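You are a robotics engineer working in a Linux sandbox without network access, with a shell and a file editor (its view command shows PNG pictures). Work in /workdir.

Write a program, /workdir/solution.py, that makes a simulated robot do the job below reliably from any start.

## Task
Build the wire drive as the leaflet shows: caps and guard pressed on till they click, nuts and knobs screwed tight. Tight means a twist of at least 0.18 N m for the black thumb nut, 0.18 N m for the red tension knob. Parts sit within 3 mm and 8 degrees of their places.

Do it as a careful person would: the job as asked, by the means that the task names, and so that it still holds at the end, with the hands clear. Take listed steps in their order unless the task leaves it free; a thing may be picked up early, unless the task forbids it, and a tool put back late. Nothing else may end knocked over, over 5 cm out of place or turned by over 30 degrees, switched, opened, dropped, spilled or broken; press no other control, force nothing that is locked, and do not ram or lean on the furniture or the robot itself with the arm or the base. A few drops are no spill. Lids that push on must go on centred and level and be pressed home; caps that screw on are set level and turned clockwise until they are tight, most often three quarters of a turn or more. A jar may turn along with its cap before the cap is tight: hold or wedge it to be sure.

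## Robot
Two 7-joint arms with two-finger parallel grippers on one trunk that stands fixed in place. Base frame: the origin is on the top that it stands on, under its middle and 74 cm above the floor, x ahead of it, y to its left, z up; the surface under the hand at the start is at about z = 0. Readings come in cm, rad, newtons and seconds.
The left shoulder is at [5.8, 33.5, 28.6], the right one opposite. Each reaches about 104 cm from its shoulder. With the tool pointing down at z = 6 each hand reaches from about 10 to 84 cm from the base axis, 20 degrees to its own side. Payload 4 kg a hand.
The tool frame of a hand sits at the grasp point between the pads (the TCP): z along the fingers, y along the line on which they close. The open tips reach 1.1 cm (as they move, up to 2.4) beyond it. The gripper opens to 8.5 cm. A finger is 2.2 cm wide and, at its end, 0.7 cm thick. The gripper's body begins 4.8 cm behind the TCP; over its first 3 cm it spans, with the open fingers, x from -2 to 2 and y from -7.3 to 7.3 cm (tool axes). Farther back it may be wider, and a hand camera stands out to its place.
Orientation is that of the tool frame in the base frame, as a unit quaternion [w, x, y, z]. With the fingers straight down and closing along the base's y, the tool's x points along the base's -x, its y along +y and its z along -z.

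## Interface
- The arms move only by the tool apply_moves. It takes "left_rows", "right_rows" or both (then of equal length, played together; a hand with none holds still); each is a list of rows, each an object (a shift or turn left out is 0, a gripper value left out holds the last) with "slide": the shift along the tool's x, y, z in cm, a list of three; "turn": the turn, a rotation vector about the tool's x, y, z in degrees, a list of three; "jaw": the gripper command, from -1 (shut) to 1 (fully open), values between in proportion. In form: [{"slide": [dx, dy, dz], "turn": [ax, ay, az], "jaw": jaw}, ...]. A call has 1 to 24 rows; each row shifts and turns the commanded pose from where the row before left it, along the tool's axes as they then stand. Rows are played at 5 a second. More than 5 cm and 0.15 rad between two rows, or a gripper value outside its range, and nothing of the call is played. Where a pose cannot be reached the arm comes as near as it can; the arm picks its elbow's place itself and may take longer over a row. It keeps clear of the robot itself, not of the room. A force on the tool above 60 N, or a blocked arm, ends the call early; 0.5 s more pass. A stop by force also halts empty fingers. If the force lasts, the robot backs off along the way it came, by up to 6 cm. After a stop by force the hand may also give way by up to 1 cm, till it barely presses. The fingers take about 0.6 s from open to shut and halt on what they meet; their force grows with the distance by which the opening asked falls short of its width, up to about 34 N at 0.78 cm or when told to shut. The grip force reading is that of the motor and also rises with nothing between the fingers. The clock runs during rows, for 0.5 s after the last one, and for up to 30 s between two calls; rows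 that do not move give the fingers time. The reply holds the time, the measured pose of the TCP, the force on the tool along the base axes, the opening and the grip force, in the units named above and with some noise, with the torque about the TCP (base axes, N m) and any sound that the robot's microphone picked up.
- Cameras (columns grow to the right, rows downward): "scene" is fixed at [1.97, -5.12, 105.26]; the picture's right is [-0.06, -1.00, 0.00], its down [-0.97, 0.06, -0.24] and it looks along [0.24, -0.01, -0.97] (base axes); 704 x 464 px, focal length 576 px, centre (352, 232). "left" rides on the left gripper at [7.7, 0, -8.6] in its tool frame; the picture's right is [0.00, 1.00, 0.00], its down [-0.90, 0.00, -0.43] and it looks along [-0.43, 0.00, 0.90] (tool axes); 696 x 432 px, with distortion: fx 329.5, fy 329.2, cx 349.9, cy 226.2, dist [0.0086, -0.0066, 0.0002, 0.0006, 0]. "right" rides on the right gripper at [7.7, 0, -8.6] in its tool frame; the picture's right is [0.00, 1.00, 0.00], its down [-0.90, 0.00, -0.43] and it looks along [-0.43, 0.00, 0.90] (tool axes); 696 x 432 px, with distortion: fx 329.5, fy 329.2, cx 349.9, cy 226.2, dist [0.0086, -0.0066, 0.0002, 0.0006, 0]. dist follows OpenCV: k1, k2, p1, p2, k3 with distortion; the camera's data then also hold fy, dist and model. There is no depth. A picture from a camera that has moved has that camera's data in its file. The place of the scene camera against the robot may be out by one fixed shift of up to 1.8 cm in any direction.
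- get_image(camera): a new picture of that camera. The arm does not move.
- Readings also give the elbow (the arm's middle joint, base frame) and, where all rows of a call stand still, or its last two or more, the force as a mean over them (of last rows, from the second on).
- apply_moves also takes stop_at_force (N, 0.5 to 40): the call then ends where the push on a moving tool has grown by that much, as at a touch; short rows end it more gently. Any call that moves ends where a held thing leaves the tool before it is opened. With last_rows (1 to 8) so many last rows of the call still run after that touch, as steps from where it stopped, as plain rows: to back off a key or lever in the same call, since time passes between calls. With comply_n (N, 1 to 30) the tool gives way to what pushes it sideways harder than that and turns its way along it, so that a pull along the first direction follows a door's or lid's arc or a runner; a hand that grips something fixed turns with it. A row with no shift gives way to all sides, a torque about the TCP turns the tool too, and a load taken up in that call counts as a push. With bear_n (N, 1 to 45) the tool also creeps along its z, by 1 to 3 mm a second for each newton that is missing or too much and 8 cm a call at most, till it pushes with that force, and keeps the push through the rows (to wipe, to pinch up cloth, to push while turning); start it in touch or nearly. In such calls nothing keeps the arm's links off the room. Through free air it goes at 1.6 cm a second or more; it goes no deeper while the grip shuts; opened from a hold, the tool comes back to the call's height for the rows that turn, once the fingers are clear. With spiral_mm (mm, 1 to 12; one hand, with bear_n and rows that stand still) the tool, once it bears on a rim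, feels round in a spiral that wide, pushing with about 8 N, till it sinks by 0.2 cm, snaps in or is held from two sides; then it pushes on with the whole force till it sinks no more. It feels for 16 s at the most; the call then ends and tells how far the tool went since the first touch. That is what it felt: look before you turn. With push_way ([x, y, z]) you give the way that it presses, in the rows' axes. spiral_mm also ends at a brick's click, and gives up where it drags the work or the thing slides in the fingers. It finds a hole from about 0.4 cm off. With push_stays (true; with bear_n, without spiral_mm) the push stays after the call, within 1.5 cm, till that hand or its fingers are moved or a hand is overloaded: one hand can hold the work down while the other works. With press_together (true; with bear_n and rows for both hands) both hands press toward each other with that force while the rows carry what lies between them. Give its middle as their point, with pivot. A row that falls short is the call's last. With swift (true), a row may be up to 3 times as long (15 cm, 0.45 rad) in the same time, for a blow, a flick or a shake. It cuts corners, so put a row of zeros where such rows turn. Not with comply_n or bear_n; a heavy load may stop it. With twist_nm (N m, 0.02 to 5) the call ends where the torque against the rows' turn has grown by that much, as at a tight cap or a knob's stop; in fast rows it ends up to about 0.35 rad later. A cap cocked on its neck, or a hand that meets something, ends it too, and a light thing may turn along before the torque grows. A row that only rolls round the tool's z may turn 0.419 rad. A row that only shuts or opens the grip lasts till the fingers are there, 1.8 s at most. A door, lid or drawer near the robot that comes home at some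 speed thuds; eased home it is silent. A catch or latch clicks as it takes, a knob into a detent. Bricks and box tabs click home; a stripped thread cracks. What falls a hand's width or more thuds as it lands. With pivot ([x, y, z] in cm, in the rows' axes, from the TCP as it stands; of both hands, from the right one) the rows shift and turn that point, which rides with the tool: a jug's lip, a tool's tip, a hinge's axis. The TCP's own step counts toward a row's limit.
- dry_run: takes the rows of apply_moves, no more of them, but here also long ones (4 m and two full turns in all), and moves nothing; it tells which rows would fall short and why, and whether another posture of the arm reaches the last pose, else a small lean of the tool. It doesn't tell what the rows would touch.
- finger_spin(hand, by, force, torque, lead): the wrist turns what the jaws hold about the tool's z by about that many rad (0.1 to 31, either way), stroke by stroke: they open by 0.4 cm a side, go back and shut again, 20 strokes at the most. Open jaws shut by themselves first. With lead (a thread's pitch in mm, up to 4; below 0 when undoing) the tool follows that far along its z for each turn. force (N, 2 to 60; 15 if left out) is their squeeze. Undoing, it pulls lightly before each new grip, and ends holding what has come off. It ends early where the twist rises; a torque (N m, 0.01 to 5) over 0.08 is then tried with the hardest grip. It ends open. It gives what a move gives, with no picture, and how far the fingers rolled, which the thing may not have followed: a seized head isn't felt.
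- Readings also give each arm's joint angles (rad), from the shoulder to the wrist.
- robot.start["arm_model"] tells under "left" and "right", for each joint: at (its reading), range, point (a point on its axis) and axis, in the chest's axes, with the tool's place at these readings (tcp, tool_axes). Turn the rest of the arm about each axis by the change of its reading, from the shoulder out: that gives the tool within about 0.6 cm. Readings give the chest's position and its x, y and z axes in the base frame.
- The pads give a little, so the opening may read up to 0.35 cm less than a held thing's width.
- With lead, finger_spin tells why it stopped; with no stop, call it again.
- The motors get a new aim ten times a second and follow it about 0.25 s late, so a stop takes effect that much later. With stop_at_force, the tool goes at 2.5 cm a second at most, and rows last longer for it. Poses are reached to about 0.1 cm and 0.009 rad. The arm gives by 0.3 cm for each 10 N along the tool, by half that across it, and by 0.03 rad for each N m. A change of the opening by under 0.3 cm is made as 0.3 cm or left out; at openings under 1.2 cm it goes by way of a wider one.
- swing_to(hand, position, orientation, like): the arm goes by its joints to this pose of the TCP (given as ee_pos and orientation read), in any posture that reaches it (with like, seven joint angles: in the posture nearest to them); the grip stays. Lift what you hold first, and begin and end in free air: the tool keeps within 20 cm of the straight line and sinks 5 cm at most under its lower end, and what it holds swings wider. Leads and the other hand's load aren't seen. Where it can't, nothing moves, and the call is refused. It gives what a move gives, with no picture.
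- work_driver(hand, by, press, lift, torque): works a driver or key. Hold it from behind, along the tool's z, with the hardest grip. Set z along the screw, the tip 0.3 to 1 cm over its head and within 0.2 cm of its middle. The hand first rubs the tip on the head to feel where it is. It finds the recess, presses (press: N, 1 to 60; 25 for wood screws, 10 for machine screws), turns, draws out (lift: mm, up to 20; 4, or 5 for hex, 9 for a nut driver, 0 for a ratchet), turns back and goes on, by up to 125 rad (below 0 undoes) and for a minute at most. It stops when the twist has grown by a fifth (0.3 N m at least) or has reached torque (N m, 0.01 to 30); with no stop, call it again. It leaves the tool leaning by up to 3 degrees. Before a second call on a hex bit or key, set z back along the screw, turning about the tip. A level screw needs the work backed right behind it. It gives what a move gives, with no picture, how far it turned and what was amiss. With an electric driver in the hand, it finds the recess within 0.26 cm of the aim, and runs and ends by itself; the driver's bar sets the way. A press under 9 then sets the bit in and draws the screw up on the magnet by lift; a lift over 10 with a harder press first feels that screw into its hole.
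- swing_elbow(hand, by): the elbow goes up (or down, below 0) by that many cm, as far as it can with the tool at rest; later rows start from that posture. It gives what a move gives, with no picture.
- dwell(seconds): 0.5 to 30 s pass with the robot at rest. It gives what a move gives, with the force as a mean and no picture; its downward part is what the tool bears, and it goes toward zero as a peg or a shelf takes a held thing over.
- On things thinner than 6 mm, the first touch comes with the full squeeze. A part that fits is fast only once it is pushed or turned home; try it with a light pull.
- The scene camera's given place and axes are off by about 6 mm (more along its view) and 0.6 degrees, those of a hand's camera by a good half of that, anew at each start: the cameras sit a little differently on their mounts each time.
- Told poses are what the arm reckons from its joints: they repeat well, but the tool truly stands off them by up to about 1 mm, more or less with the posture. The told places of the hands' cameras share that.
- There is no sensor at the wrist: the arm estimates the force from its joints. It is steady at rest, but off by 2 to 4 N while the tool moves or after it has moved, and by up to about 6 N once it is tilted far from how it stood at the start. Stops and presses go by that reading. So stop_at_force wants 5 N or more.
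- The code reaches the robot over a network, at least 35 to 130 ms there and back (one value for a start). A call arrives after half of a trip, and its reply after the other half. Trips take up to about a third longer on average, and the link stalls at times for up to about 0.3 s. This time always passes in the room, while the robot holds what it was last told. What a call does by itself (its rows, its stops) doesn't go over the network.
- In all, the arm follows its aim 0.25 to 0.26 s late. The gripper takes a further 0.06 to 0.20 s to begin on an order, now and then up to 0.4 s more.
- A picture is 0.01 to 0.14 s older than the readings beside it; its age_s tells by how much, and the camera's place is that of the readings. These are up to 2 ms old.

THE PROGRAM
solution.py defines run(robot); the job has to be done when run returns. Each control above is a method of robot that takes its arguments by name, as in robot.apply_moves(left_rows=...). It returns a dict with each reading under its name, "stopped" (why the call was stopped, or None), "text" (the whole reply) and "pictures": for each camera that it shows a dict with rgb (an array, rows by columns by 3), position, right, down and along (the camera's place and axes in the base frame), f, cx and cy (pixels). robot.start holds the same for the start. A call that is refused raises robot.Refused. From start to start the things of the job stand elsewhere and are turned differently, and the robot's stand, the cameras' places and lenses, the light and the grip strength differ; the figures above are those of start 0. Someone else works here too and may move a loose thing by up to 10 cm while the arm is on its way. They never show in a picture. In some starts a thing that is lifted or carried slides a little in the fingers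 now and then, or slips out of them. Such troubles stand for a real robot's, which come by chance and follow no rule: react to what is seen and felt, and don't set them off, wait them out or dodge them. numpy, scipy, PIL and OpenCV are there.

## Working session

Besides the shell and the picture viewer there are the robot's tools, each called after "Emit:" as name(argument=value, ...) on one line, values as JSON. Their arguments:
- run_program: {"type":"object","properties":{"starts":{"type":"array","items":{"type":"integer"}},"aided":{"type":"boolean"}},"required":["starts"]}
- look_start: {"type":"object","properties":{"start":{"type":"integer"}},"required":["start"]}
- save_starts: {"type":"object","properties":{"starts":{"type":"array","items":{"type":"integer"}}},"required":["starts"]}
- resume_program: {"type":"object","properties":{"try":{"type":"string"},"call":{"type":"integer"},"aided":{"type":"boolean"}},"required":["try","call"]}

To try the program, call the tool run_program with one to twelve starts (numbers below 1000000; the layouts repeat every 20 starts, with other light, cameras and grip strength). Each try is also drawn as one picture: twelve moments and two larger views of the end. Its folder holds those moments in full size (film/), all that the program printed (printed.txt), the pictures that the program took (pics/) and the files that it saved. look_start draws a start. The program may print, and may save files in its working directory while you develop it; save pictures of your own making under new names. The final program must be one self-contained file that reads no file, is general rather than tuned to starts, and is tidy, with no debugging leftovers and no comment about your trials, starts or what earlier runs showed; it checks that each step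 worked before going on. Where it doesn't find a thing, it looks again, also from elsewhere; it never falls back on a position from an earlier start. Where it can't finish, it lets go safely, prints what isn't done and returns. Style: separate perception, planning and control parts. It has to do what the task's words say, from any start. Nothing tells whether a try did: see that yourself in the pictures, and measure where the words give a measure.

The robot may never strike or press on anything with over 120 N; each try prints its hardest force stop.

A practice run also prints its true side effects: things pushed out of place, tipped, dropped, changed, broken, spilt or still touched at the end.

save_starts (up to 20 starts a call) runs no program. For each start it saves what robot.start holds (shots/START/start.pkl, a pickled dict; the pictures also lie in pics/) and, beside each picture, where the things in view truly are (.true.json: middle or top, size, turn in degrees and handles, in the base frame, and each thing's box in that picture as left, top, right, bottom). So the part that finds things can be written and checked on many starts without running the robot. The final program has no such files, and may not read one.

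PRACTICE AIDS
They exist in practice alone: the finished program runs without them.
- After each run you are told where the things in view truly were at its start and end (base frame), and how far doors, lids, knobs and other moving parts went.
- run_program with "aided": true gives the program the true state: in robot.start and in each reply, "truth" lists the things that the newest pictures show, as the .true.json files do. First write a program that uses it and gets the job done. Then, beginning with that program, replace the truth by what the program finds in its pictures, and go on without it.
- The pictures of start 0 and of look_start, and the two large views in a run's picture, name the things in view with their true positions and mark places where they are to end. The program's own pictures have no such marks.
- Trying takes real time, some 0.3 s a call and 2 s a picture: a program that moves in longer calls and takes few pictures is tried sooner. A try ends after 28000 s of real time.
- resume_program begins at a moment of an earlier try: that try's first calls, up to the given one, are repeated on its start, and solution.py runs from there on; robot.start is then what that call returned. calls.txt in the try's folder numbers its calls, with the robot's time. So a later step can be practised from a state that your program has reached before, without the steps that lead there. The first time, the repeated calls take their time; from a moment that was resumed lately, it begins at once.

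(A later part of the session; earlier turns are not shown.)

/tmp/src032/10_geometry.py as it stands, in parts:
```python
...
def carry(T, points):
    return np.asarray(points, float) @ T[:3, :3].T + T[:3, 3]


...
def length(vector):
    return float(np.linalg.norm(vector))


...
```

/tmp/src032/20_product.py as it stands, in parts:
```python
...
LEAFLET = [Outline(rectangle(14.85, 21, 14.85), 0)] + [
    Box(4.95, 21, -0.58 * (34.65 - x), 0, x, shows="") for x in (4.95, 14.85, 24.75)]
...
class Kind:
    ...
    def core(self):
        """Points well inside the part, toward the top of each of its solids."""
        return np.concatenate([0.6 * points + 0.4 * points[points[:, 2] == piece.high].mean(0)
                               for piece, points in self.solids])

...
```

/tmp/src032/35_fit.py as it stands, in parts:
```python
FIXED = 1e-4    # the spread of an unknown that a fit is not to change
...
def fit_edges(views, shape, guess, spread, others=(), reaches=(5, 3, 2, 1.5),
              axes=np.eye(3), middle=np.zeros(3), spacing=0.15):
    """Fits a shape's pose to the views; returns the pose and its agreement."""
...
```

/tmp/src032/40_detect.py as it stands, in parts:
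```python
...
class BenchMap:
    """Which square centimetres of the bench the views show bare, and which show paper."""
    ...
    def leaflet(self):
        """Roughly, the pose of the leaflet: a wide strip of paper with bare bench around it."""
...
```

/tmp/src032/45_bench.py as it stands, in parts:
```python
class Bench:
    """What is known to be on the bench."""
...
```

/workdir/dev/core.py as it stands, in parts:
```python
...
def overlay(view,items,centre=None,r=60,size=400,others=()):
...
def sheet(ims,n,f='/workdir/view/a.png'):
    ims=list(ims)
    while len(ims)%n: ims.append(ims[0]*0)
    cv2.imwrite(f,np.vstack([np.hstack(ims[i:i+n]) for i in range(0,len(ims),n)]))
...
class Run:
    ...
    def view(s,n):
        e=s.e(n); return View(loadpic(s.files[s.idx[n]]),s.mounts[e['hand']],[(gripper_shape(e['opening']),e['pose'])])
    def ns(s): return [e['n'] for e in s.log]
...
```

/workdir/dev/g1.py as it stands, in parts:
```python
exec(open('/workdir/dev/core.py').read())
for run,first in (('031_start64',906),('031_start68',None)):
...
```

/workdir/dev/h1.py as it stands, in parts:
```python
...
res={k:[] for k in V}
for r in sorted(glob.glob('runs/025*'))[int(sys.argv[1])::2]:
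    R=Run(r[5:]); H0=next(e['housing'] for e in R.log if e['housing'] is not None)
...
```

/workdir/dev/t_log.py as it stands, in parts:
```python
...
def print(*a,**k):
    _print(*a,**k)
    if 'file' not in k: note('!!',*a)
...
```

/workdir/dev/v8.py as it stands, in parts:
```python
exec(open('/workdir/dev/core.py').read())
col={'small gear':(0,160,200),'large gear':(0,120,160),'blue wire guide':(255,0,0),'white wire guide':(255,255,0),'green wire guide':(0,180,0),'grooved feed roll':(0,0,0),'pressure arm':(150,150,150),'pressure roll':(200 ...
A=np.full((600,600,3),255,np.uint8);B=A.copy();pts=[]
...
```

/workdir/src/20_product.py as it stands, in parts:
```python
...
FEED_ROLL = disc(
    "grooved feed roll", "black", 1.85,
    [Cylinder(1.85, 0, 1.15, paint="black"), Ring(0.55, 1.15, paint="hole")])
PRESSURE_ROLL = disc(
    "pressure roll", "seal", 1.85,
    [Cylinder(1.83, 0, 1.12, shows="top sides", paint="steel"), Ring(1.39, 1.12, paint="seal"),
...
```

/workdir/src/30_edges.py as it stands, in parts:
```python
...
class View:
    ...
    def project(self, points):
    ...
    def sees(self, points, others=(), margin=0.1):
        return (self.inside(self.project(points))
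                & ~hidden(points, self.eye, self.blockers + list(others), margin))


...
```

View /workdir/view/a.png

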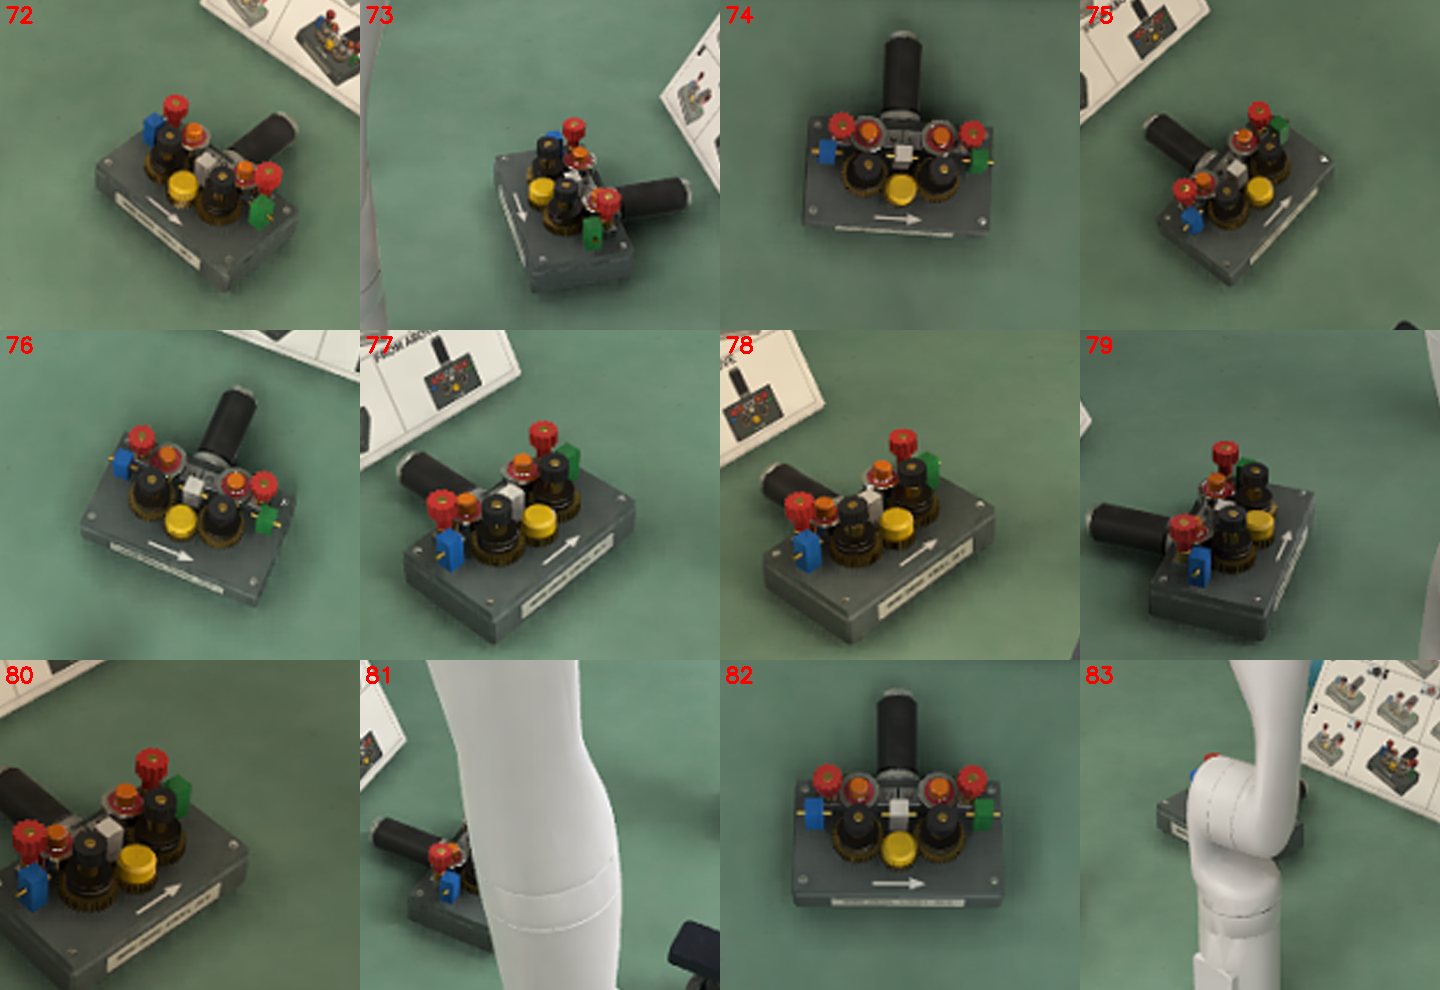

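```bash
cd /workdir; export OMP_NUM_THREADS=1 OPENBLAS_NUM_THREADS=1; grep -h "finge" runs/031_start*/trace.txt runs/025_start*/trace.txt | grep -o "stopped.*" | sed 's/fingers rolled.*//' | cut -c1-170 | sort | uniq -c | sort -rn | head -20
cat > dev/g2.py <<'EOF'
exec(open('/workdir/dev/core.py').read())
rows={}
for r in sorted(glob.glob('runs/031*')+glob.glob('runs/027*')):
    try: R=Run(r[5:])
    except Exception: continue
    for e in R.log:
        tr=e['truth'] or []; tr=tr.get('things',[]) if isinstance(tr,dict) else tr
        if e['load'] is not None: continue
        for t in tr:
            if t['name'] in('small gear','large gear','grooved feed roll','pressure roll') and 'centre' in t and t['centre'][2]<.7:
                d=length(np.array(t['centre'])-e['pose'][:3,3]); til=t.get('tilt') or 0
                if d<9.2 and (til<3 or til>177) and length((np.array(t['centre'])-e['pose'][:3,3])[:2])<1: rows.setdefault((t['name'],til>90),[]).append((r,R,e['n'],t['centre']))
ims=[]
for name in ('small gear','large gear','grooved feed roll','pressure roll'):
    fl=rows.get((name,True),[]); print(name,len(rows.get((name,False),[])),len(fl)); row=[]
    for f in list({x[0]:x for x in fl}.values())[:2]:
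        up=[x for x in rows[(name,False)] if x[0]==f[0]][:1] or rows[(name,False)][:1]
        for tag,(r,R,n,c) in (('up',up[0]),('flipped',f)):
            im=overlay(R.view(n),[],centre=np.array(c),r=62,size=340); cv2.putText(im,tag+' '+r[-2:],(5,20),0,.6,(0,0,255),2); row.append(im)
    while len(row)<4: row.append(np.zeros((340,340,3),np.uint8))
    ims+=row
sheet(ims,4)
EOF
python3 dev/g2.py
```

```text
     83 stopped: the twist at the wrist rose to the torque asked for
      1 stopped: it turns too hard, or the strokes slip, at about 0.26 N m
small gear 30 1
large gear 58 9
grooved feed roll 56 8
pressure roll 54 5
```

View /workdir/view/a.png

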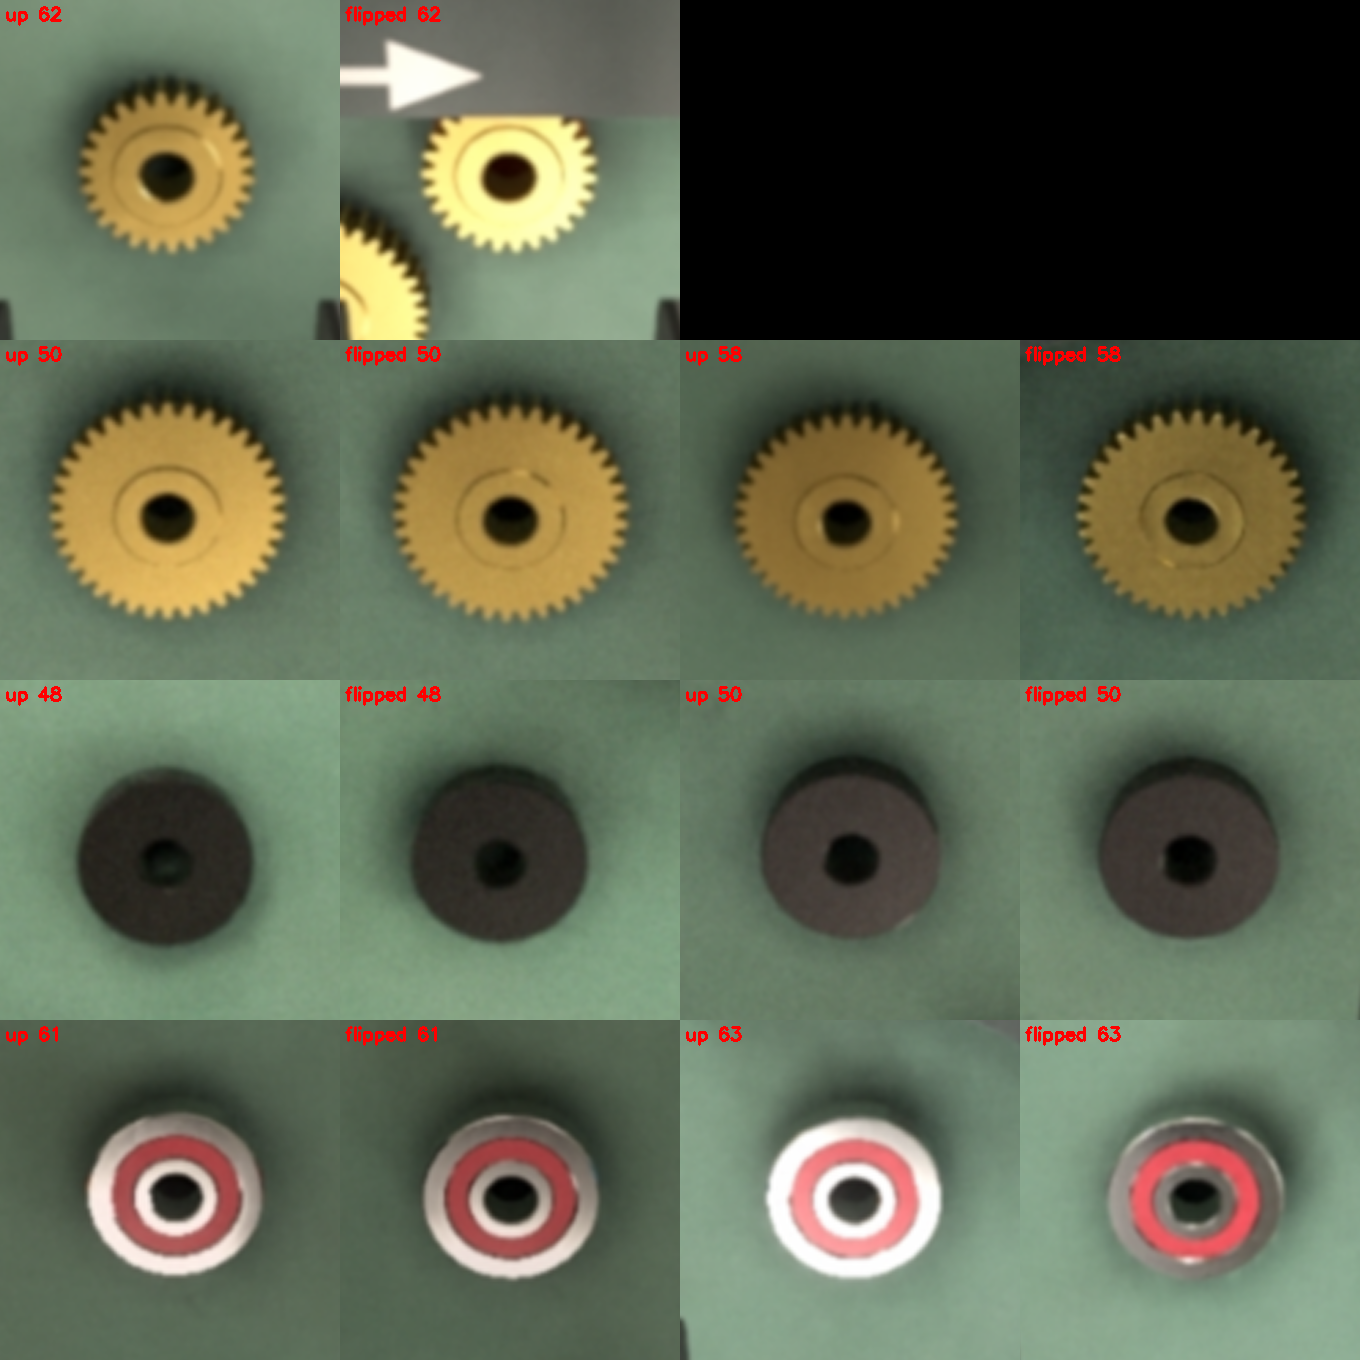

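```bash
cd /workdir; python3 - <<'EOF'
import glob,os,cv2,numpy as np
ims=[]
for s in (81,83):
    fs=sorted(glob.glob(f'/workdir/runs/032_start{s}/pics/*.png'),key=lambda f:int(os.path.basename(f).split('_')[0]))
    film=cv2.imread(f'/workdir/runs/032_start{s}/film.png')
    ims.append(np.hstack([cv2.resize(film[600:,:640],(696,432)),cv2.imread(fs[-1])]))
cv2.imwrite('view/a.png',np.vstack(ims))
EOF
ls start0/pics; ls runs | head -30
```

```text
000_left.json
000_left.png
000_right.json
000_right.png
000_scene.json
000_scene.png
002_start0
003_start0
004_start0
005_start0
006_start0
006_start1
006_start2
006_start3
007_start0
008_start0
009_start0
010_start0
011_start0
012_start0
013_start0
014_start0
015_start0
016_start0
017_start1
017_start2
018_start1
019_start0
019_start10
019_start2
019_start3
019_start4
019_start5
019_start6
019_start7
019_start8
```

View /workdir/view/a.png

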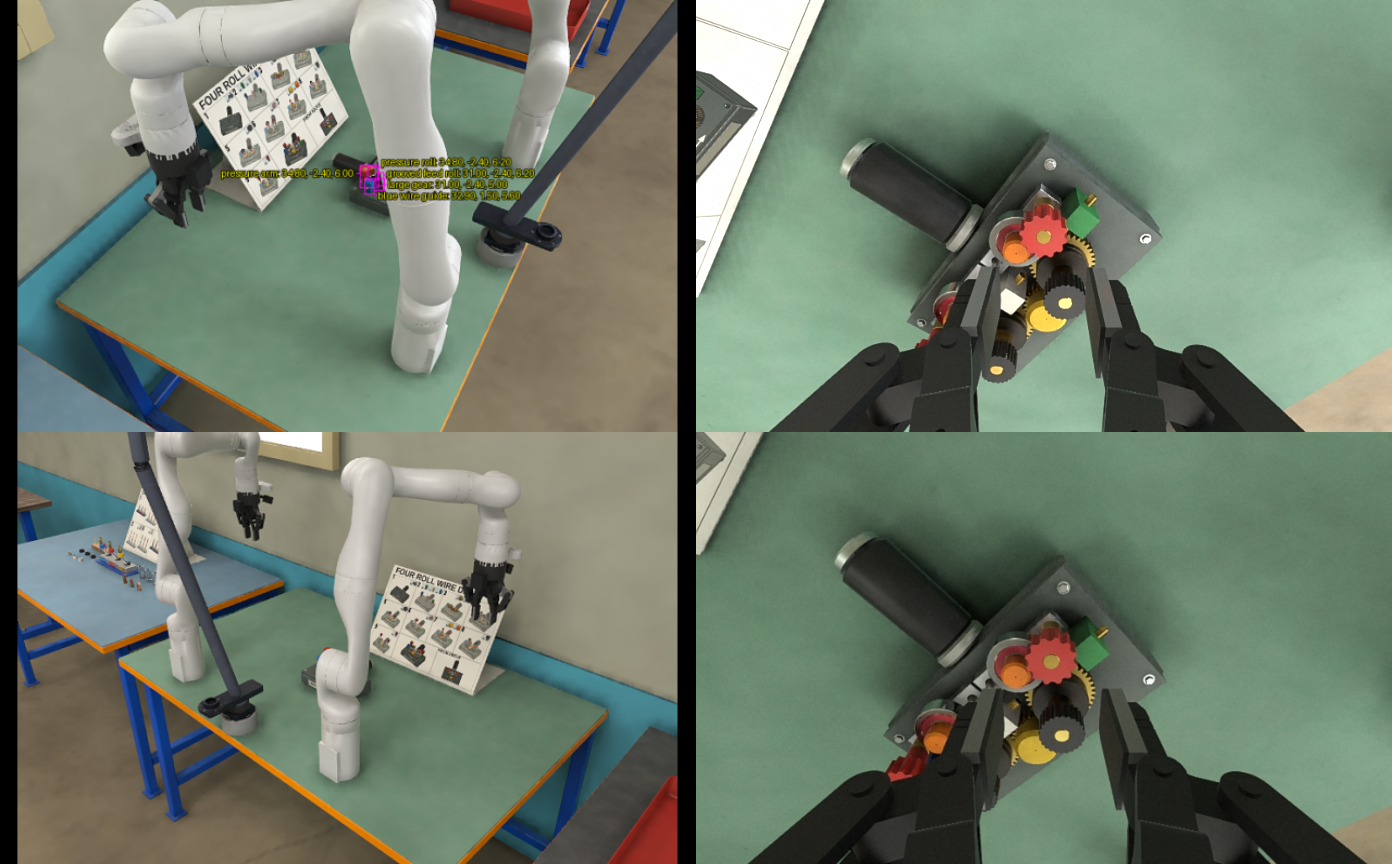

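```bash
cd /workdir; export OMP_NUM_THREADS=1 OPENBLAS_NUM_THREADS=1; cat > dev/g3.py <<'EOF'
exec(open('/workdir/dev/core.py').read())
seen={}
for r in sorted(glob.glob('runs/031*')+glob.glob('runs/027*')+glob.glob('runs/025*'),reverse=True): seen.setdefault(int(r.split('start')[1])%20,r)
ims=[]
for k,r in sorted(seen.items()):
    R=Run(r[5:]); ns=[n for n in R.ns() if R.e(n)['housing'] is None]; views=[R.view(n) for n in ns]
    B=Bench(R.start); B.map=BenchMap(views); L,_=fit_edges(views,LEAFLET,B.map.leaflet(),(1,1,FIXED,FIXED,FIXED,.03),reaches=(12,8,5,3),spacing=1.)
    # lower row, middle panel (finished drive) and the panel from above
    x,y=np.meshgrid(np.linspace(9.5,0,150),np.linspace(10.5,-10.5,330),indexing='ij'); P=carry(L,np.stack([x,y,0*x],-1))
    c=P.reshape(-1,3)[::97]
    def q(v): 
        px=v.project(c); return v.sees(c).mean()**6*cv2.contourArea(cv2.convexHull(np.float32(px)))
    v=max(views,key=q)
    im=cv2.remap(v.image,np.float32(v.project(P)),None,cv2.INTER_CUBIC)[:,:,::-1].clip(0,255).astype(np.uint8).copy(); cv2.putText(im,str(k),(3,18),0,.6,(0,0,255),2); ims.append(im)
print(len(ims)); sheet(ims,4)
EOF
timeout 550 python3 dev/g3.py
```

```text
20
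```

View /workdir/view/a.png

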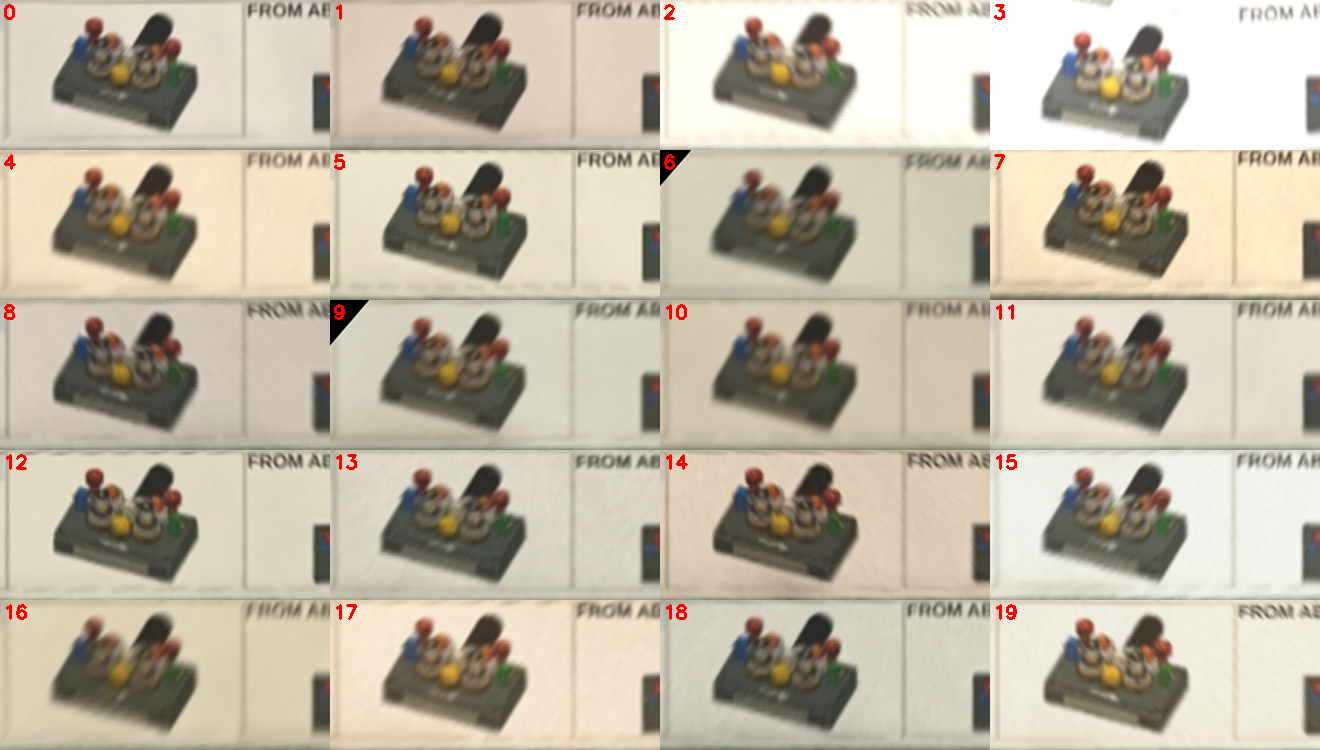

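```bash
cd /workdir; sed -n 252,280p runs/032_start74/calls.txt | tr '\n' ';'; ls runs/032_start74/pics/*.png | awk -F/ '{print $NF}' | awk -F_ '$1>250 && $1<300' | tr '\n' ' '
```

```text
252 464.4 s apply_moves;253 465.1 s apply_moves;254 468.7 s apply_moves;255 469.7 s apply_moves;256 469.7 s get_image;257 474.0 s apply_moves;258 476.7 s apply_moves;259 476.8 s get_image;260 480.1 s apply_moves;261 481.2 s apply_moves;262 484.4 s apply_moves;263 484.5 s get_image;264 486.2 s apply_moves;265 487.8 s apply_moves;266 504.8 s apply_moves;267 528.5 s finger_spin;268 529.4 s apply_moves;269 534.6 s apply_moves;270 534.6 s get_image;271 537.8 s apply_moves;272 537.8 s get_image;273 541.0 s apply_moves;274 541.1 s get_image;275 546.0 s apply_moves;276 546.0 s get_image;277 550.1 s apply_moves;278 552.6 s apply_moves;279 552.7 s get_image;280 552.8 s get_image;251_right.png 256_right.png 261_right.png 263_right.png 268_right.png 273_right.png 278_right.png 280_right.png 285_right.png 290_right.png 295_right.png 299_left.png 
```

```bash
cd /workdir; python3 - <<'EOF'
import cv2,numpy as np
d='/workdir/runs/032_start74/pics/'; ims=[]
for n in ('263_right','268_right','273_right','280_right'):
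    im=cv2.imread(d+n+'.png'); cv2.putText(im,n,(5,20),0,.6,(0,0,255),2); ims.append(im)
cv2.imwrite('view/a.png',np.vstack([np.hstack(ims[:2]),np.hstack(ims[2:])]))
EOF
grep -h "SPIRAL\|bear_n" runs/031_start*/trace.txt runs/025_start*/trace.txt | awk '{print}' | grep -o "stopped.*\|J[-0-9.,]* *$" | sed 's/^J.*/none/; s/[0-9.]\+/N/g' | cut -c1-150 | sort | uniq -c | sort -rn | head
```

```text
     29 stopped in row N (right hand): it sank and bears again, or is held from two sides
     23 none
     19 stopped in row N (left hand): it sank and bears again, or is held from two sides
```

View /workdir/view/a.png

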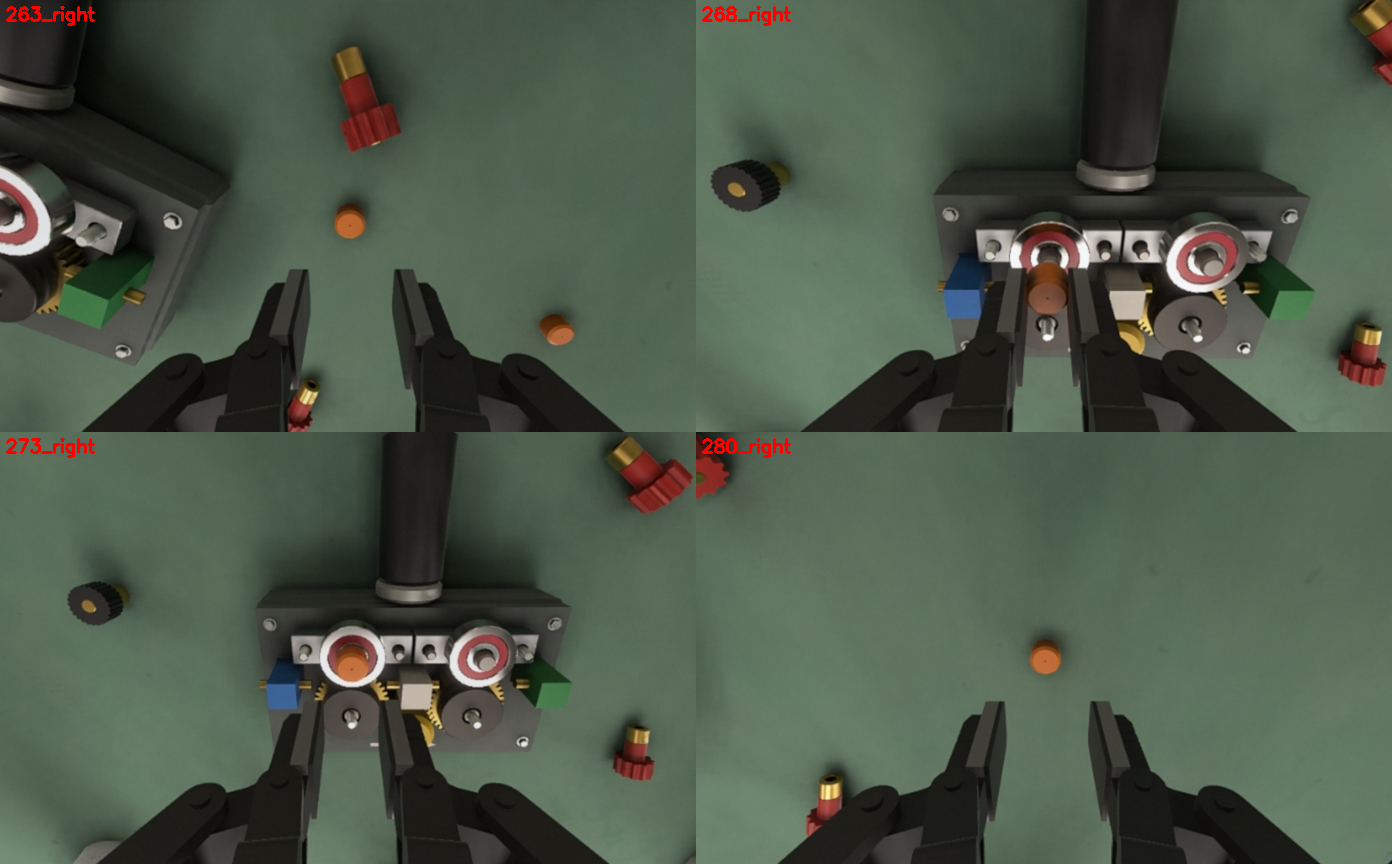

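```bash
cd /workdir; cat > dev/pc.py <<'EOF'
# pc.py RUN call call ... : pictures of a clean run by call number
import cv2,numpy as np,sys,glob,os
d='/workdir/runs/'+sys.argv[1]
calls=[int(l.split()[0]) for l in open(d+'/calls.txt') if 'get_image' in l]
fs=[f for f in sorted(glob.glob(d+'/pics/*.png'),key=lambda f:int(os.path.basename(f).split('_')[0])) if not os.path.basename(f).startswith('000')]
assert len(fs)==len(calls); ims=[]
for n in sys.argv[2:]:
    im=cv2.imread(fs[calls.index(int(n))]); cv2.putText(im,n,(5,20),0,.6,(0,0,255),2); ims.append(im)
while len(ims)%2: ims.append(ims[0]*0)
cv2.imwrite('/workdir/view/a.png',np.vstack([np.hstack(ims[i:i+2]) for i in range(0,len(ims),2)]))
EOF
python3 dev/pc.py 032_start74 263 270 272 276
```

```text
(no output)
```

View /workdir/view/a.png

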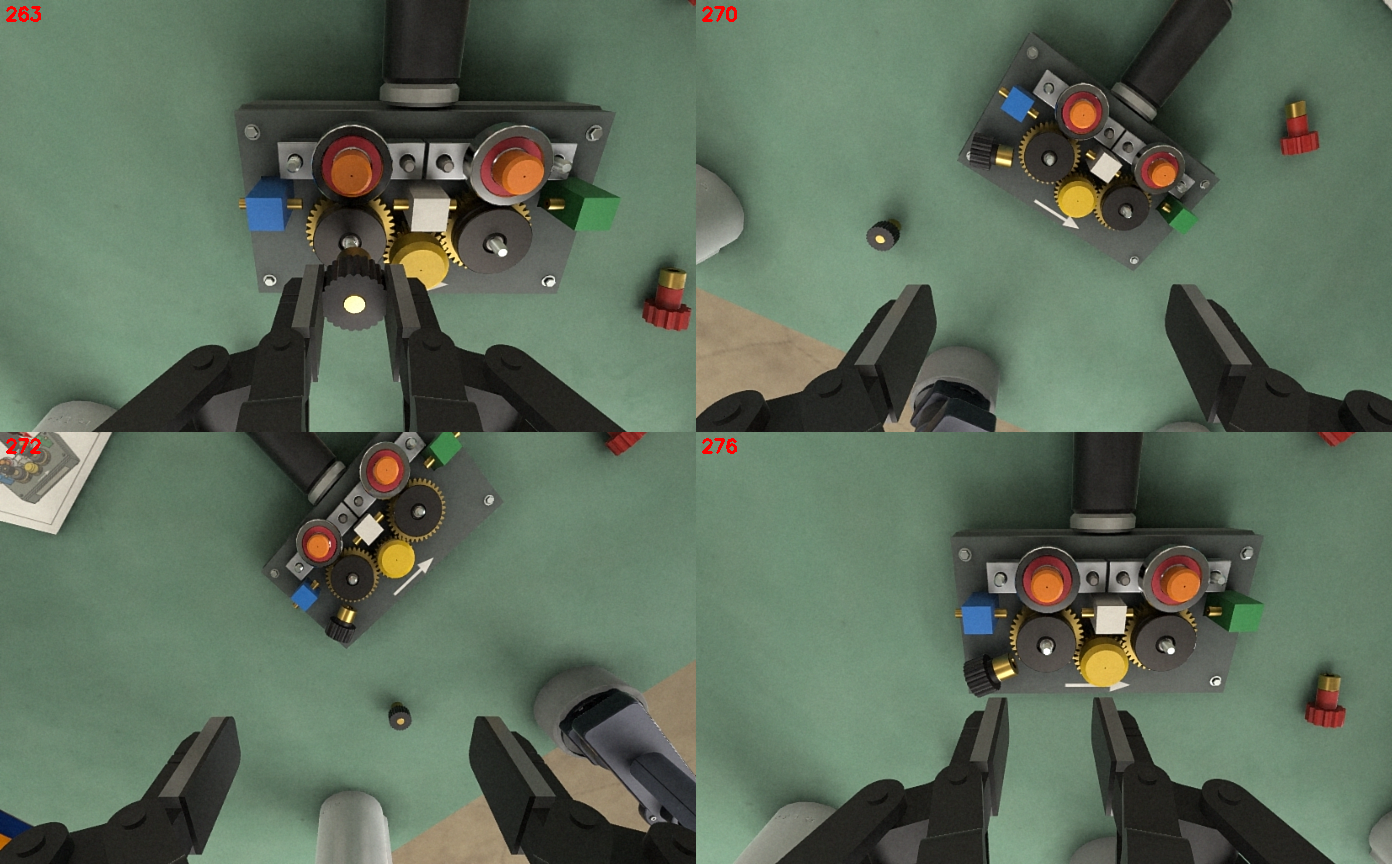

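```bash
cd /workdir; cat > dev/g4.py <<'EOF'
import glob,re,numpy as np
for f in sorted(glob.glob('/workdir/runs/031*/trace.txt')+glob.glob('/workdir/runs/025*/trace.txt')+glob.glob('/workdir/runs/027*/trace.txt')):
    L=open(f).read().split('\n'); seat=-1
    for i,l in enumerate(L):
        if l.startswith('=='): seat=int(l.split()[1])
        if 'bear_n' in l and seat>=15:
            P=lambda s:np.array(s.split('part at [')[1].rstrip(']').split(),float)
            try: a,b=P(L[i-1]),P(L[i+1])
            except Exception: continue
            t=int(l.split()[1][:-1])-int(L[i-2].split()[1][:-1])
            nxt=[x for x in L[i+1:i+12] if x.startswith('!!')]
            if 'sank' not in l or t>8 or nxt: print(f.split('/')[-2][:11],seat,'%2ds'%t,a,(b-a).round(2),'STOP' if 'sank' in l else 'none',nxt[:1] or '')
EOF
python3 dev/g4.py | cut -c1-150 | head -70; grep -h "bear_n" runs/031_start*/trace.txt runs/025_start*/trace.txt runs/027_start*/trace.txt | wc -l
```

```text
025_start30 17 17s [-6.3   3.16  1.76] [-0.05  0.   -0.03] none 
025_start30 18  6s [6.3  3.18 1.8 ] [-0.03  0.    0.  ] STOP ['!! The wire drive is built.']
025_start31 15 17s [-3.58 -0.66  2.98] [ 0.01  0.06 -0.05] none 
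025_start31 16 13s [ 3.57 -0.64  2.99] [-0.02  0.01 -0.04] STOP 
025_start31 17 17s [-6.31  3.15  1.82] [-0.08  0.09 -0.06] none 
025_start31 18 17s [6.28 3.15 1.79] [-0.03  0.05 -0.06] none ['!! The wire drive is built.']
025_start32 16 11s [ 3.56 -0.65  3.14] [ 0.01  0.04 -0.16] STOP 
025_start32 17 11s [-6.33  3.13  1.81] [-0.17  0.04  0.07] STOP 
025_start32 18  7s [6.36 3.17 1.73] [-0.05  0.    0.  ] STOP ['!! The wire drive is built.']
025_start33 15 17s [-3.58 -0.62  2.99] [ 0.01 -0.02 -0.11] none 
025_start33 18 15s [6.39 3.15 1.69] [ 0.55 -0.01 -0.02] STOP ['!! red tension knob: the part does not go onto its seat']
025_start33 18 10s [6.3  3.13 1.82] [-0.01  0.04 -0.02] STOP ['!! red tension knob: the part is not on its seat as it should be']
025_start38 15 17s [-3.61 -0.66  3.01] [ 0.01  0.02 -0.07] none 
025_start38 16 17s [ 3.51 -0.68  2.96] [ 0.04  0.03 -0.06] none 
025_start38 17 17s [-6.33  3.12  1.8 ] [ 0.15  0.02 -0.02] none 
025_start38 17 17s [-6.2   3.12  1.78] [-0.08  0.03 -0.06] none 
025_start38 18  6s [6.32 3.14 1.83] [-0.03  0.   -0.01] STOP ['!! The wire drive is built.']
025_start40 15 17s [-3.59 -0.68  2.98] [ 0.03  0.03 -0.05] none 
025_start40 17 17s [-6.18  3.14  1.52] [-0.04  0.03 -0.04] none 
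025_start40 18  6s [6.29 3.15 1.86] [-0.03 -0.01  0.  ] STOP ['!! The wire drive is built.']
025_start41 15 15s [-3.64 -0.62  3.02] [ 0.02 -0.05  0.02] STOP 
025_start41 18 18s [6.33 3.15 1.83] [-0.06 -0.08 -0.06] none ['!! The wire drive is built.']
025_start42 16 17s [ 3.58 -0.66  3.14] [-0.01 -0.01 -0.2 ] none 
025_start42 16 17s [ 3.57 -0.66  2.94] [ 0.    0.01 -0.03] none 
025_start42 18 17s [6.44 3.21 1.49] [-0.04 -0.04 -0.02] none ['!! The wire drive is built.']
025_start44 15 17s [-3.6  -0.67  3.01] [ 0.    0.02 -0.09] none 
025_start44 16 17s [ 3.59 -0.61  3.15] [ 0.02 -0.09 -0.26] none 
025_start44 17 17s [-6.41  3.21  1.77] [ 0.03 -0.03 -0.09] none 
025_start44 18 17s [6.35 3.18 1.81] [-0.04  0.01 -0.06] none ['!! The wire drive is built.']
025_start45 18  5s [6.37 3.18 1.74] [-0.01  0.    0.  ] STOP ['!! The wire drive is built.']
025_start47 15 17s [-3.64 -0.7   2.97] [ 0.01  0.03 -0.07] none 
025_start47 16 17s [ 3.58 -0.67  3.01] [ 0.    0.   -0.05] none 
025_start47 17 17s [-6.24  3.13  1.74] [-0.1   0.08 -0.06] none 
025_start47 18  7s [6.3  3.14 2.12] [ 0.19  0.07 -0.53] STOP ['!! The wire drive is built.']
027_start52 15 17s [-3.57 -0.65  3.01] [ 0.01  0.06 -0.06] none 
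027_start52 17 13s [-6.36  3.13  1.69] [-0.04  0.   -0.05] STOP 
027_start52 18 17s [6.31 3.13 1.78] [ 0.01 -0.02 -0.1 ] none ['!! The wire drive is built.']
027_start55 15 18s [-3.63 -0.61  3.01] [ 0.01  0.01 -0.11] none 
027_start55 17 17s [-6.28  3.1   1.72] [ 0.01  0.01 -0.02] none 
027_start55 18  6s [6.32 3.2  1.72] [-0.01  0.    0.  ] STOP ['!! The wire drive is built.']
027_start58 16 17s [ 3.55 -0.64  2.94] [ 0.04  0.02 -0.07] none 
027_start58 18  6s [6.34 3.13 1.75] [-0.03  0.    0.  ] STOP ['!! The wire drive is built.']
031_start60 15 17s [-3.62 -0.63  2.98] [ 0.03 -0.01 -0.05] none 
031_start60 16 18s [ 3.6  -0.62  3.02] [-0.02  0.03 -0.05] none 
031_start60 17 12s [-6.31  3.15  1.69] [ 0.05 -0.04 -0.05] STOP 
031_start60 18  6s [6.41 3.17 1.69] [-0.04  0.02 -0.01] STOP ['!! The wire drive is built.']
031_start61 15 17s [-3.57 -0.57  3.14] [ 0.02 -0.01 -0.23] none 
031_start61 16 15s [ 3.6  -0.66  2.93] [ 0.03  0.06 -0.02] STOP 
031_start61 17 17s [-6.27  3.16  1.72] [-0.06  0.03 -0.02] none 
031_start61 18  6s [6.34 3.14 1.79] [-0.02 -0.01  0.  ] STOP ['!! The wire drive is built.']
031_start63 17 17s [-6.3   3.12  1.76] [-0.02  0.04 -0.04] none 
031_start63 18 17s [6.33 3.12 1.72] [-0.03  0.05 -0.08] none ['!! The wire drive is built.']
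031_start64 15 18s [-3.59 -0.55  3.16] [ 0.03 -0.09 -0.26] none 
031_start64 16 17s [ 3.64 -0.74  2.84] [-0.02  0.02 -0.07] none 
031_start64 17 17s [-6.37  3.14  1.68] [ 0.06  0.01 -0.08] none 
031_start65 15 17s [-3.58 -0.66  2.98] [ 0.    0.04 -0.1 ] none 
031_start65 17 18s [-6.3   3.13  1.77] [-0.02  0.01 -0.05] none 
031_start65 18  5s [6.34 3.17 1.78] [ 0.01 -0.02 -0.01] STOP ['!! The wire drive is built.']
031_start66 15 13s [-3.63 -0.59  3.05] [ 0.04 -0.02 -0.05] STOP 
031_start66 16 16s [ 3.64 -0.65  2.96] [ 0.05 -0.03  0.  ] none 
031_start66 17 17s [-6.25  3.16  1.73] [-0.06  0.05 -0.03] none 
031_start66 18  5s [6.38 3.15 1.68] [0. 0. 0.] STOP ['!! The wire drive is built.']
031_start67 15 10s [-3.6  -0.66  2.97] [ 0.02  0.03 -0.04] STOP 
031_start67 16 17s [ 3.62 -0.66  3.03] [ 0.02  0.03 -0.1 ] none 
031_start67 18  6s [6.38 3.19 1.63] [-0.03  0.   -0.02] STOP ['!! The wire drive is built.']
031_start69 15 12s [-3.58 -0.64  2.93] [ 0.01 -0.01 -0.05] STOP 
031_start69 16 17s [ 3.6  -0.65  3.03] [ 0.01  0.01 -0.07] none 
031_start69 17 17s [-6.35  3.11  1.79] [ 0.05  0.05 -0.08] none 
031_start69 18  6s [6.29 3.14 1.68] [-0.03  0.02 -0.01] STOP ['!! The wire drive is built.']
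031_start70 15 18s [-3.62 -0.67  2.95] [-0.01  0.05 -0.05] none 
130
```

```bash
cd /workdir; cp /tmp/solution_032.py dev/solution_032.py; cat > solution.py <<'EOF'
import numpy as np
def show(tag, r):
    tr = r.get("truth") or []
    tr = tr.get("things", []) if isinstance(tr, dict) else tr
    print(tag, r.get("stopped"), r.get("left_ee_pos"), r.get("left_gripper_width"), r.get("left_contact_force"), r.get("left_moment"))
    print("   ", [(t["name"][:9], t.get("centre"), t.get("tilt")) for t in tr if "nut" in t["name"] or "feed" in t["name"]])
def run(robot):
    print(robot.start["text"][:700])
    show("start", robot.start)
    show("pic", robot.get_image(camera="left"))
    for k in range(5):
        r = robot.finger_spin(hand="left", by=2.0, force=15, torque=0.3, lead=1.0)
        show("spin", r)
        show("pic", robot.get_image(camera="left"))
        if r["stopped"]:
            break
EOF
```

```text
(no output)
```

Emit:
resume_program(try="032_start74", call=266, aided=true)

```text
start 74: the program ran to its end; ended at 586 s after 11 calls; force stops 0; side effects: none; picture: runs/033_start74/film.png
truly, at the start (base frame, cm): small gear middle [25.2, 23.3, 0.6], turned 50.0 degrees; blue wire guide middle [50.1, 6.6, 2.0], turned 144.0 degrees; white wire guide middle [30.2, 40.0, 2.0], turned -175.0 degrees; green wire guide middle [12.8, 23.6, 2.0], turned -143.0 degrees; large gear middle [33.7, 32.1, 0.6], turned 134.0 degrees; grooved feed roll middle [5.8, 13.2, 0.6], turned -2.0 degrees; pressure arm middle [39.9, -18.0, 1.6], turned 9.0 degrees; pressure roll middle [12.0, 5.0, 0.6], turned -81.0 degrees; large gear middle [18.5, 6.2, 0.6], turned 110.0 degrees; grooved feed roll middle [45.0, 17.8, 0.6], turned 67.0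 degrees; pressure arm middle [16.9, -18.3, 1.6], turned 75.0 degrees; pressure roll middle [16.5, -6.6, 0.6], turned -52.0 degrees; gear guard middle [31.2, -16.9, 0.7], turned -108.0 degrees; black thumb nut middle [14.9, 15.9, 1.5], turned 147.0 degrees; axle cap middle [38.3, -12.1, 0.6], turned 150.0 degrees; red tension knob middle [44.2, -9.3, 1.1], turned 51.0 degrees
truly, at the end (base frame, cm): small gear middle [29.6, 4.1, 5.0], turned -42.0 degrees; blue wire guide middle [32.8, 11.5, 5.6], turned 90.0 degrees; white wire guide middle [32.8, 4.0, 5.6], turned 90.0 degrees; green wire guide middle [32.9, -3.5, 5.6], turned -89.0 degrees; large gear middle [31.0, 7.6, 5.0], turned 44.0 degrees; grooved feed roll middle [31.0, 0.4, 6.2], turned 26.0 degrees; pressure arm middle [34.8, 7.6, 6.0], turned 90.0 degrees; pressure roll middle [34.8, 7.6, 6.2], turned -82.0 degrees; large gear middle [31.0, 0.4, 5.0], turned 66.0 degrees; grooved feed roll middle [31.0, 7.7, 6.2], turned 53.0 degrees; pressure arm middle [34.8, 0.4, 6.0], turned -90.0 degrees; pressure roll middle [34.8, 0.4, 6.2], turned -96.0 degrees; gear guard middle [29.6, 4.0, 6.3], turned -136.0 degrees; black thumb nut middle [14.9, 15.9, 1.5], turned 147.0 degrees; axle cap middle [34.8, 7.6, 7.5], turned 120.0 degrees; red tension knob middle [44.2, -9.3, 1.1], turned 51.0 degrees
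0.49, -0.17]
left_gripper_width: 2.48
left_finger_force: 40.1
left_joint angles: [0.798, 0.38, 0.002, 2.112, 0.012, 0.621, -0.792]
left_elbow: [17.3, 22.19, 67.68]
right_ee_pos: [44.02, -46.0, 33.89]
right_orientation: [0.002, 1.0, 0.0, 0.0]
right_contact_force: [-1.7, -0.4, -0.2]
right_mean force: [-1.53, -0.51, -0.22]
right_moment: [-0.11, 0.04, 0.08]
right_gripper_width: 4.0
right_finger_force: 0.0
right_joint angles: [0.023, 0.222, 0.454, 1.52, -0.096, 1.421, 0.435]
right_elbow: [15.61, -33.4, 69.59]

start None [30.97, 7.69, 11.67] 2.48 [3.8, -2.8, -0.5] [-0.04, -0.49, -0.17]
    [('grooved f', [31.0, 0.4, 6.2], 0), ('grooved f', [31.0, 7.7, 6.2], 0), ('black thu', [14.9, 15.9, 1.5], 0)]
pic None None None None None
    [('grooved f', [31.0, 0.4, 6.2], 0), ('grooved f', [31.0, 7.7, 6.2], 0), ('black thu', [14.9, 15.9, 1.5], 0)]
spin None [30.57, 8.07, 11.59] 3.72 [-2.2, -0.9, 1.8] [0.27, -0.36, -0.05]
    [('grooved f', [31.0, 0.4, 6.2], 0), ('grooved f', [31.0, 7.7, 6.2], 0), ('black thu', [14.9, 15.9, 1.5], 0)]
pic None None None None None
    [('grooved f', [31.0, 0.4, 6.2], 0), ('grooved f', [31.0, 7.7, 6.2], 0), ('black thu', [14.9, 15.9, 1.5], 0)]
spin None [31.09, 7.51, 11.64] 3.6 [-2.5, -1.1, 1.3] [0.22, -0.44, -0.02]
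    [('grooved f', [31.0, 0.4, 6.2], 0), ('grooved f', [31.0, 7.7, 6.2], 0), ('black thu', [14.9, 15.9, 1.5], 0)]
pic None None None None None
    [('grooved f', [31.0, 0.4, 6.2], 0), ('grooved f', [31.0, 7.7, 6.2], 0), ('black thu', [14.9, 15.9, 1.5], 0)]
spin None [30.97, 7.7, 11.61] 3.6 [-2.2, 1.3, -0.7] [-0.19, -0.53, -0.11]
    [('grooved f', [31.0, 0.4, 6.2], 0), ('grooved f', [31.0, 7.7, 6.2], 0), ('black thu', [14.9, 15.9, 1.5], 0)]
pic None None None None None
    [('grooved f', [31.0, 0.4, 6.2], 0), ('grooved f', [31.0, 7.7, 6.2], 0), ('black thu', [14.9, 15.9, 1.5], 0)]
spin None [30.99, 7.71, 11.63] 3.6 [-2.7, -1.1, 0.4] [0.16, -0.59, -0.05]
    [('grooved f', [31.0, 0.4, 6.2], 0), ('grooved f', [31.0, 7.7, 6.2], 0), ('black thu', [14.9, 15.9, 1.5], 0)]
pic None None None None None
    [('grooved f', [31.0, 0.4, 6.2], 0), ('grooved f', [31.0, 7.7, 6.2], 0), ('black thu', [14.9, 15.9, 1.5], 0)]
spin None [31.0, 7.73, 11.58] 3.64 [-0.8, -2.2, 0.8] [0.42, -0.31, 0.01]
    [('grooved f', [31.0, 0.4, 6.2], 0), ('grooved f', [31.0, 7.7, 6.2], 0), ('black thu', [14.9, 15.9, 1.5], 0)]
pic None None None None None
    [('grooved f', [31.0, 0.4, 6.2], 0), ('grooved f', [31.0, 7.7, 6.2], 0), ('black thu', [14.9, 15.9, 1.5], 0)]
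```

```bash
cd /workdir; cp dev/solution_032.py solution.py; python3 - <<'EOF'
import cv2,numpy as np,glob,os
fs=sorted(glob.glob('/workdir/runs/033_start74/pics/*_left.png'),key=lambda f:int(os.path.basename(f).split('_')[0]))[-6:]
ims=[]
for f in fs:
    im=cv2.resize(cv2.imread(f)[170:380,245:455],(420,420),interpolation=cv2.INTER_CUBIC); cv2.putText(im,os.path.basename(f),(5,20),0,.6,(0,0,255),2); ims.append(im)
cv2.imwrite('view/a.png',np.vstack([np.hstack(ims[:3]),np.hstack(ims[3:])]))
EOF
head -c 900 runs/033_start74/printed.txt
```

```text
clock: 504.8
left_ee_pos: [30.97, 7.69, 11.67]
left_orientation: [0.007, 1.0, -0.006, 0.013]
left_contact_force: [3.8, -2.8, -0.5]
left_mean force: [-1.1, -1.04, 6.18]
left_moment: [-0.04, -0.49, -0.17]
left_gripper_width: 2.48
left_finger_force: 40.1
left_joint angles: [0.798, 0.38, 0.002, 2.112, 0.012, 0.621, -0.792]
left_elbow: [17.3, 22.19, 67.68]
right_ee_pos: [44.02, -46.0, 33.89]
right_orientation: [0.002, 1.0, 0.0, 0.0]
right_contact_force: [-1.7, -0.4, -0.2]
right_mean force: [-1.53, -0.51, -0.22]
right_moment: [-0.11, 0.04, 0.08]
right_gripper_width: 4.0
right_finger_force: 0.0
right_joint angles: [0.023, 0.222, 0.454, 1.52, -0.096, 1.421, 0.435]
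right_elbow: [15.61, -33.4, 69.59]

start None [30.97, 7.69, 11.67] 2.48 [3.8, -2.8, -0.5] [-0.04, -0.49, -0.17]
    [('grooved f', [31.0, 0.4, 6.2], 0), ('grooved f', [31.0, 7.7, 6.2], 0), ('black thu', [14.9, 15.9, 1.5], 0)]
pic None
```

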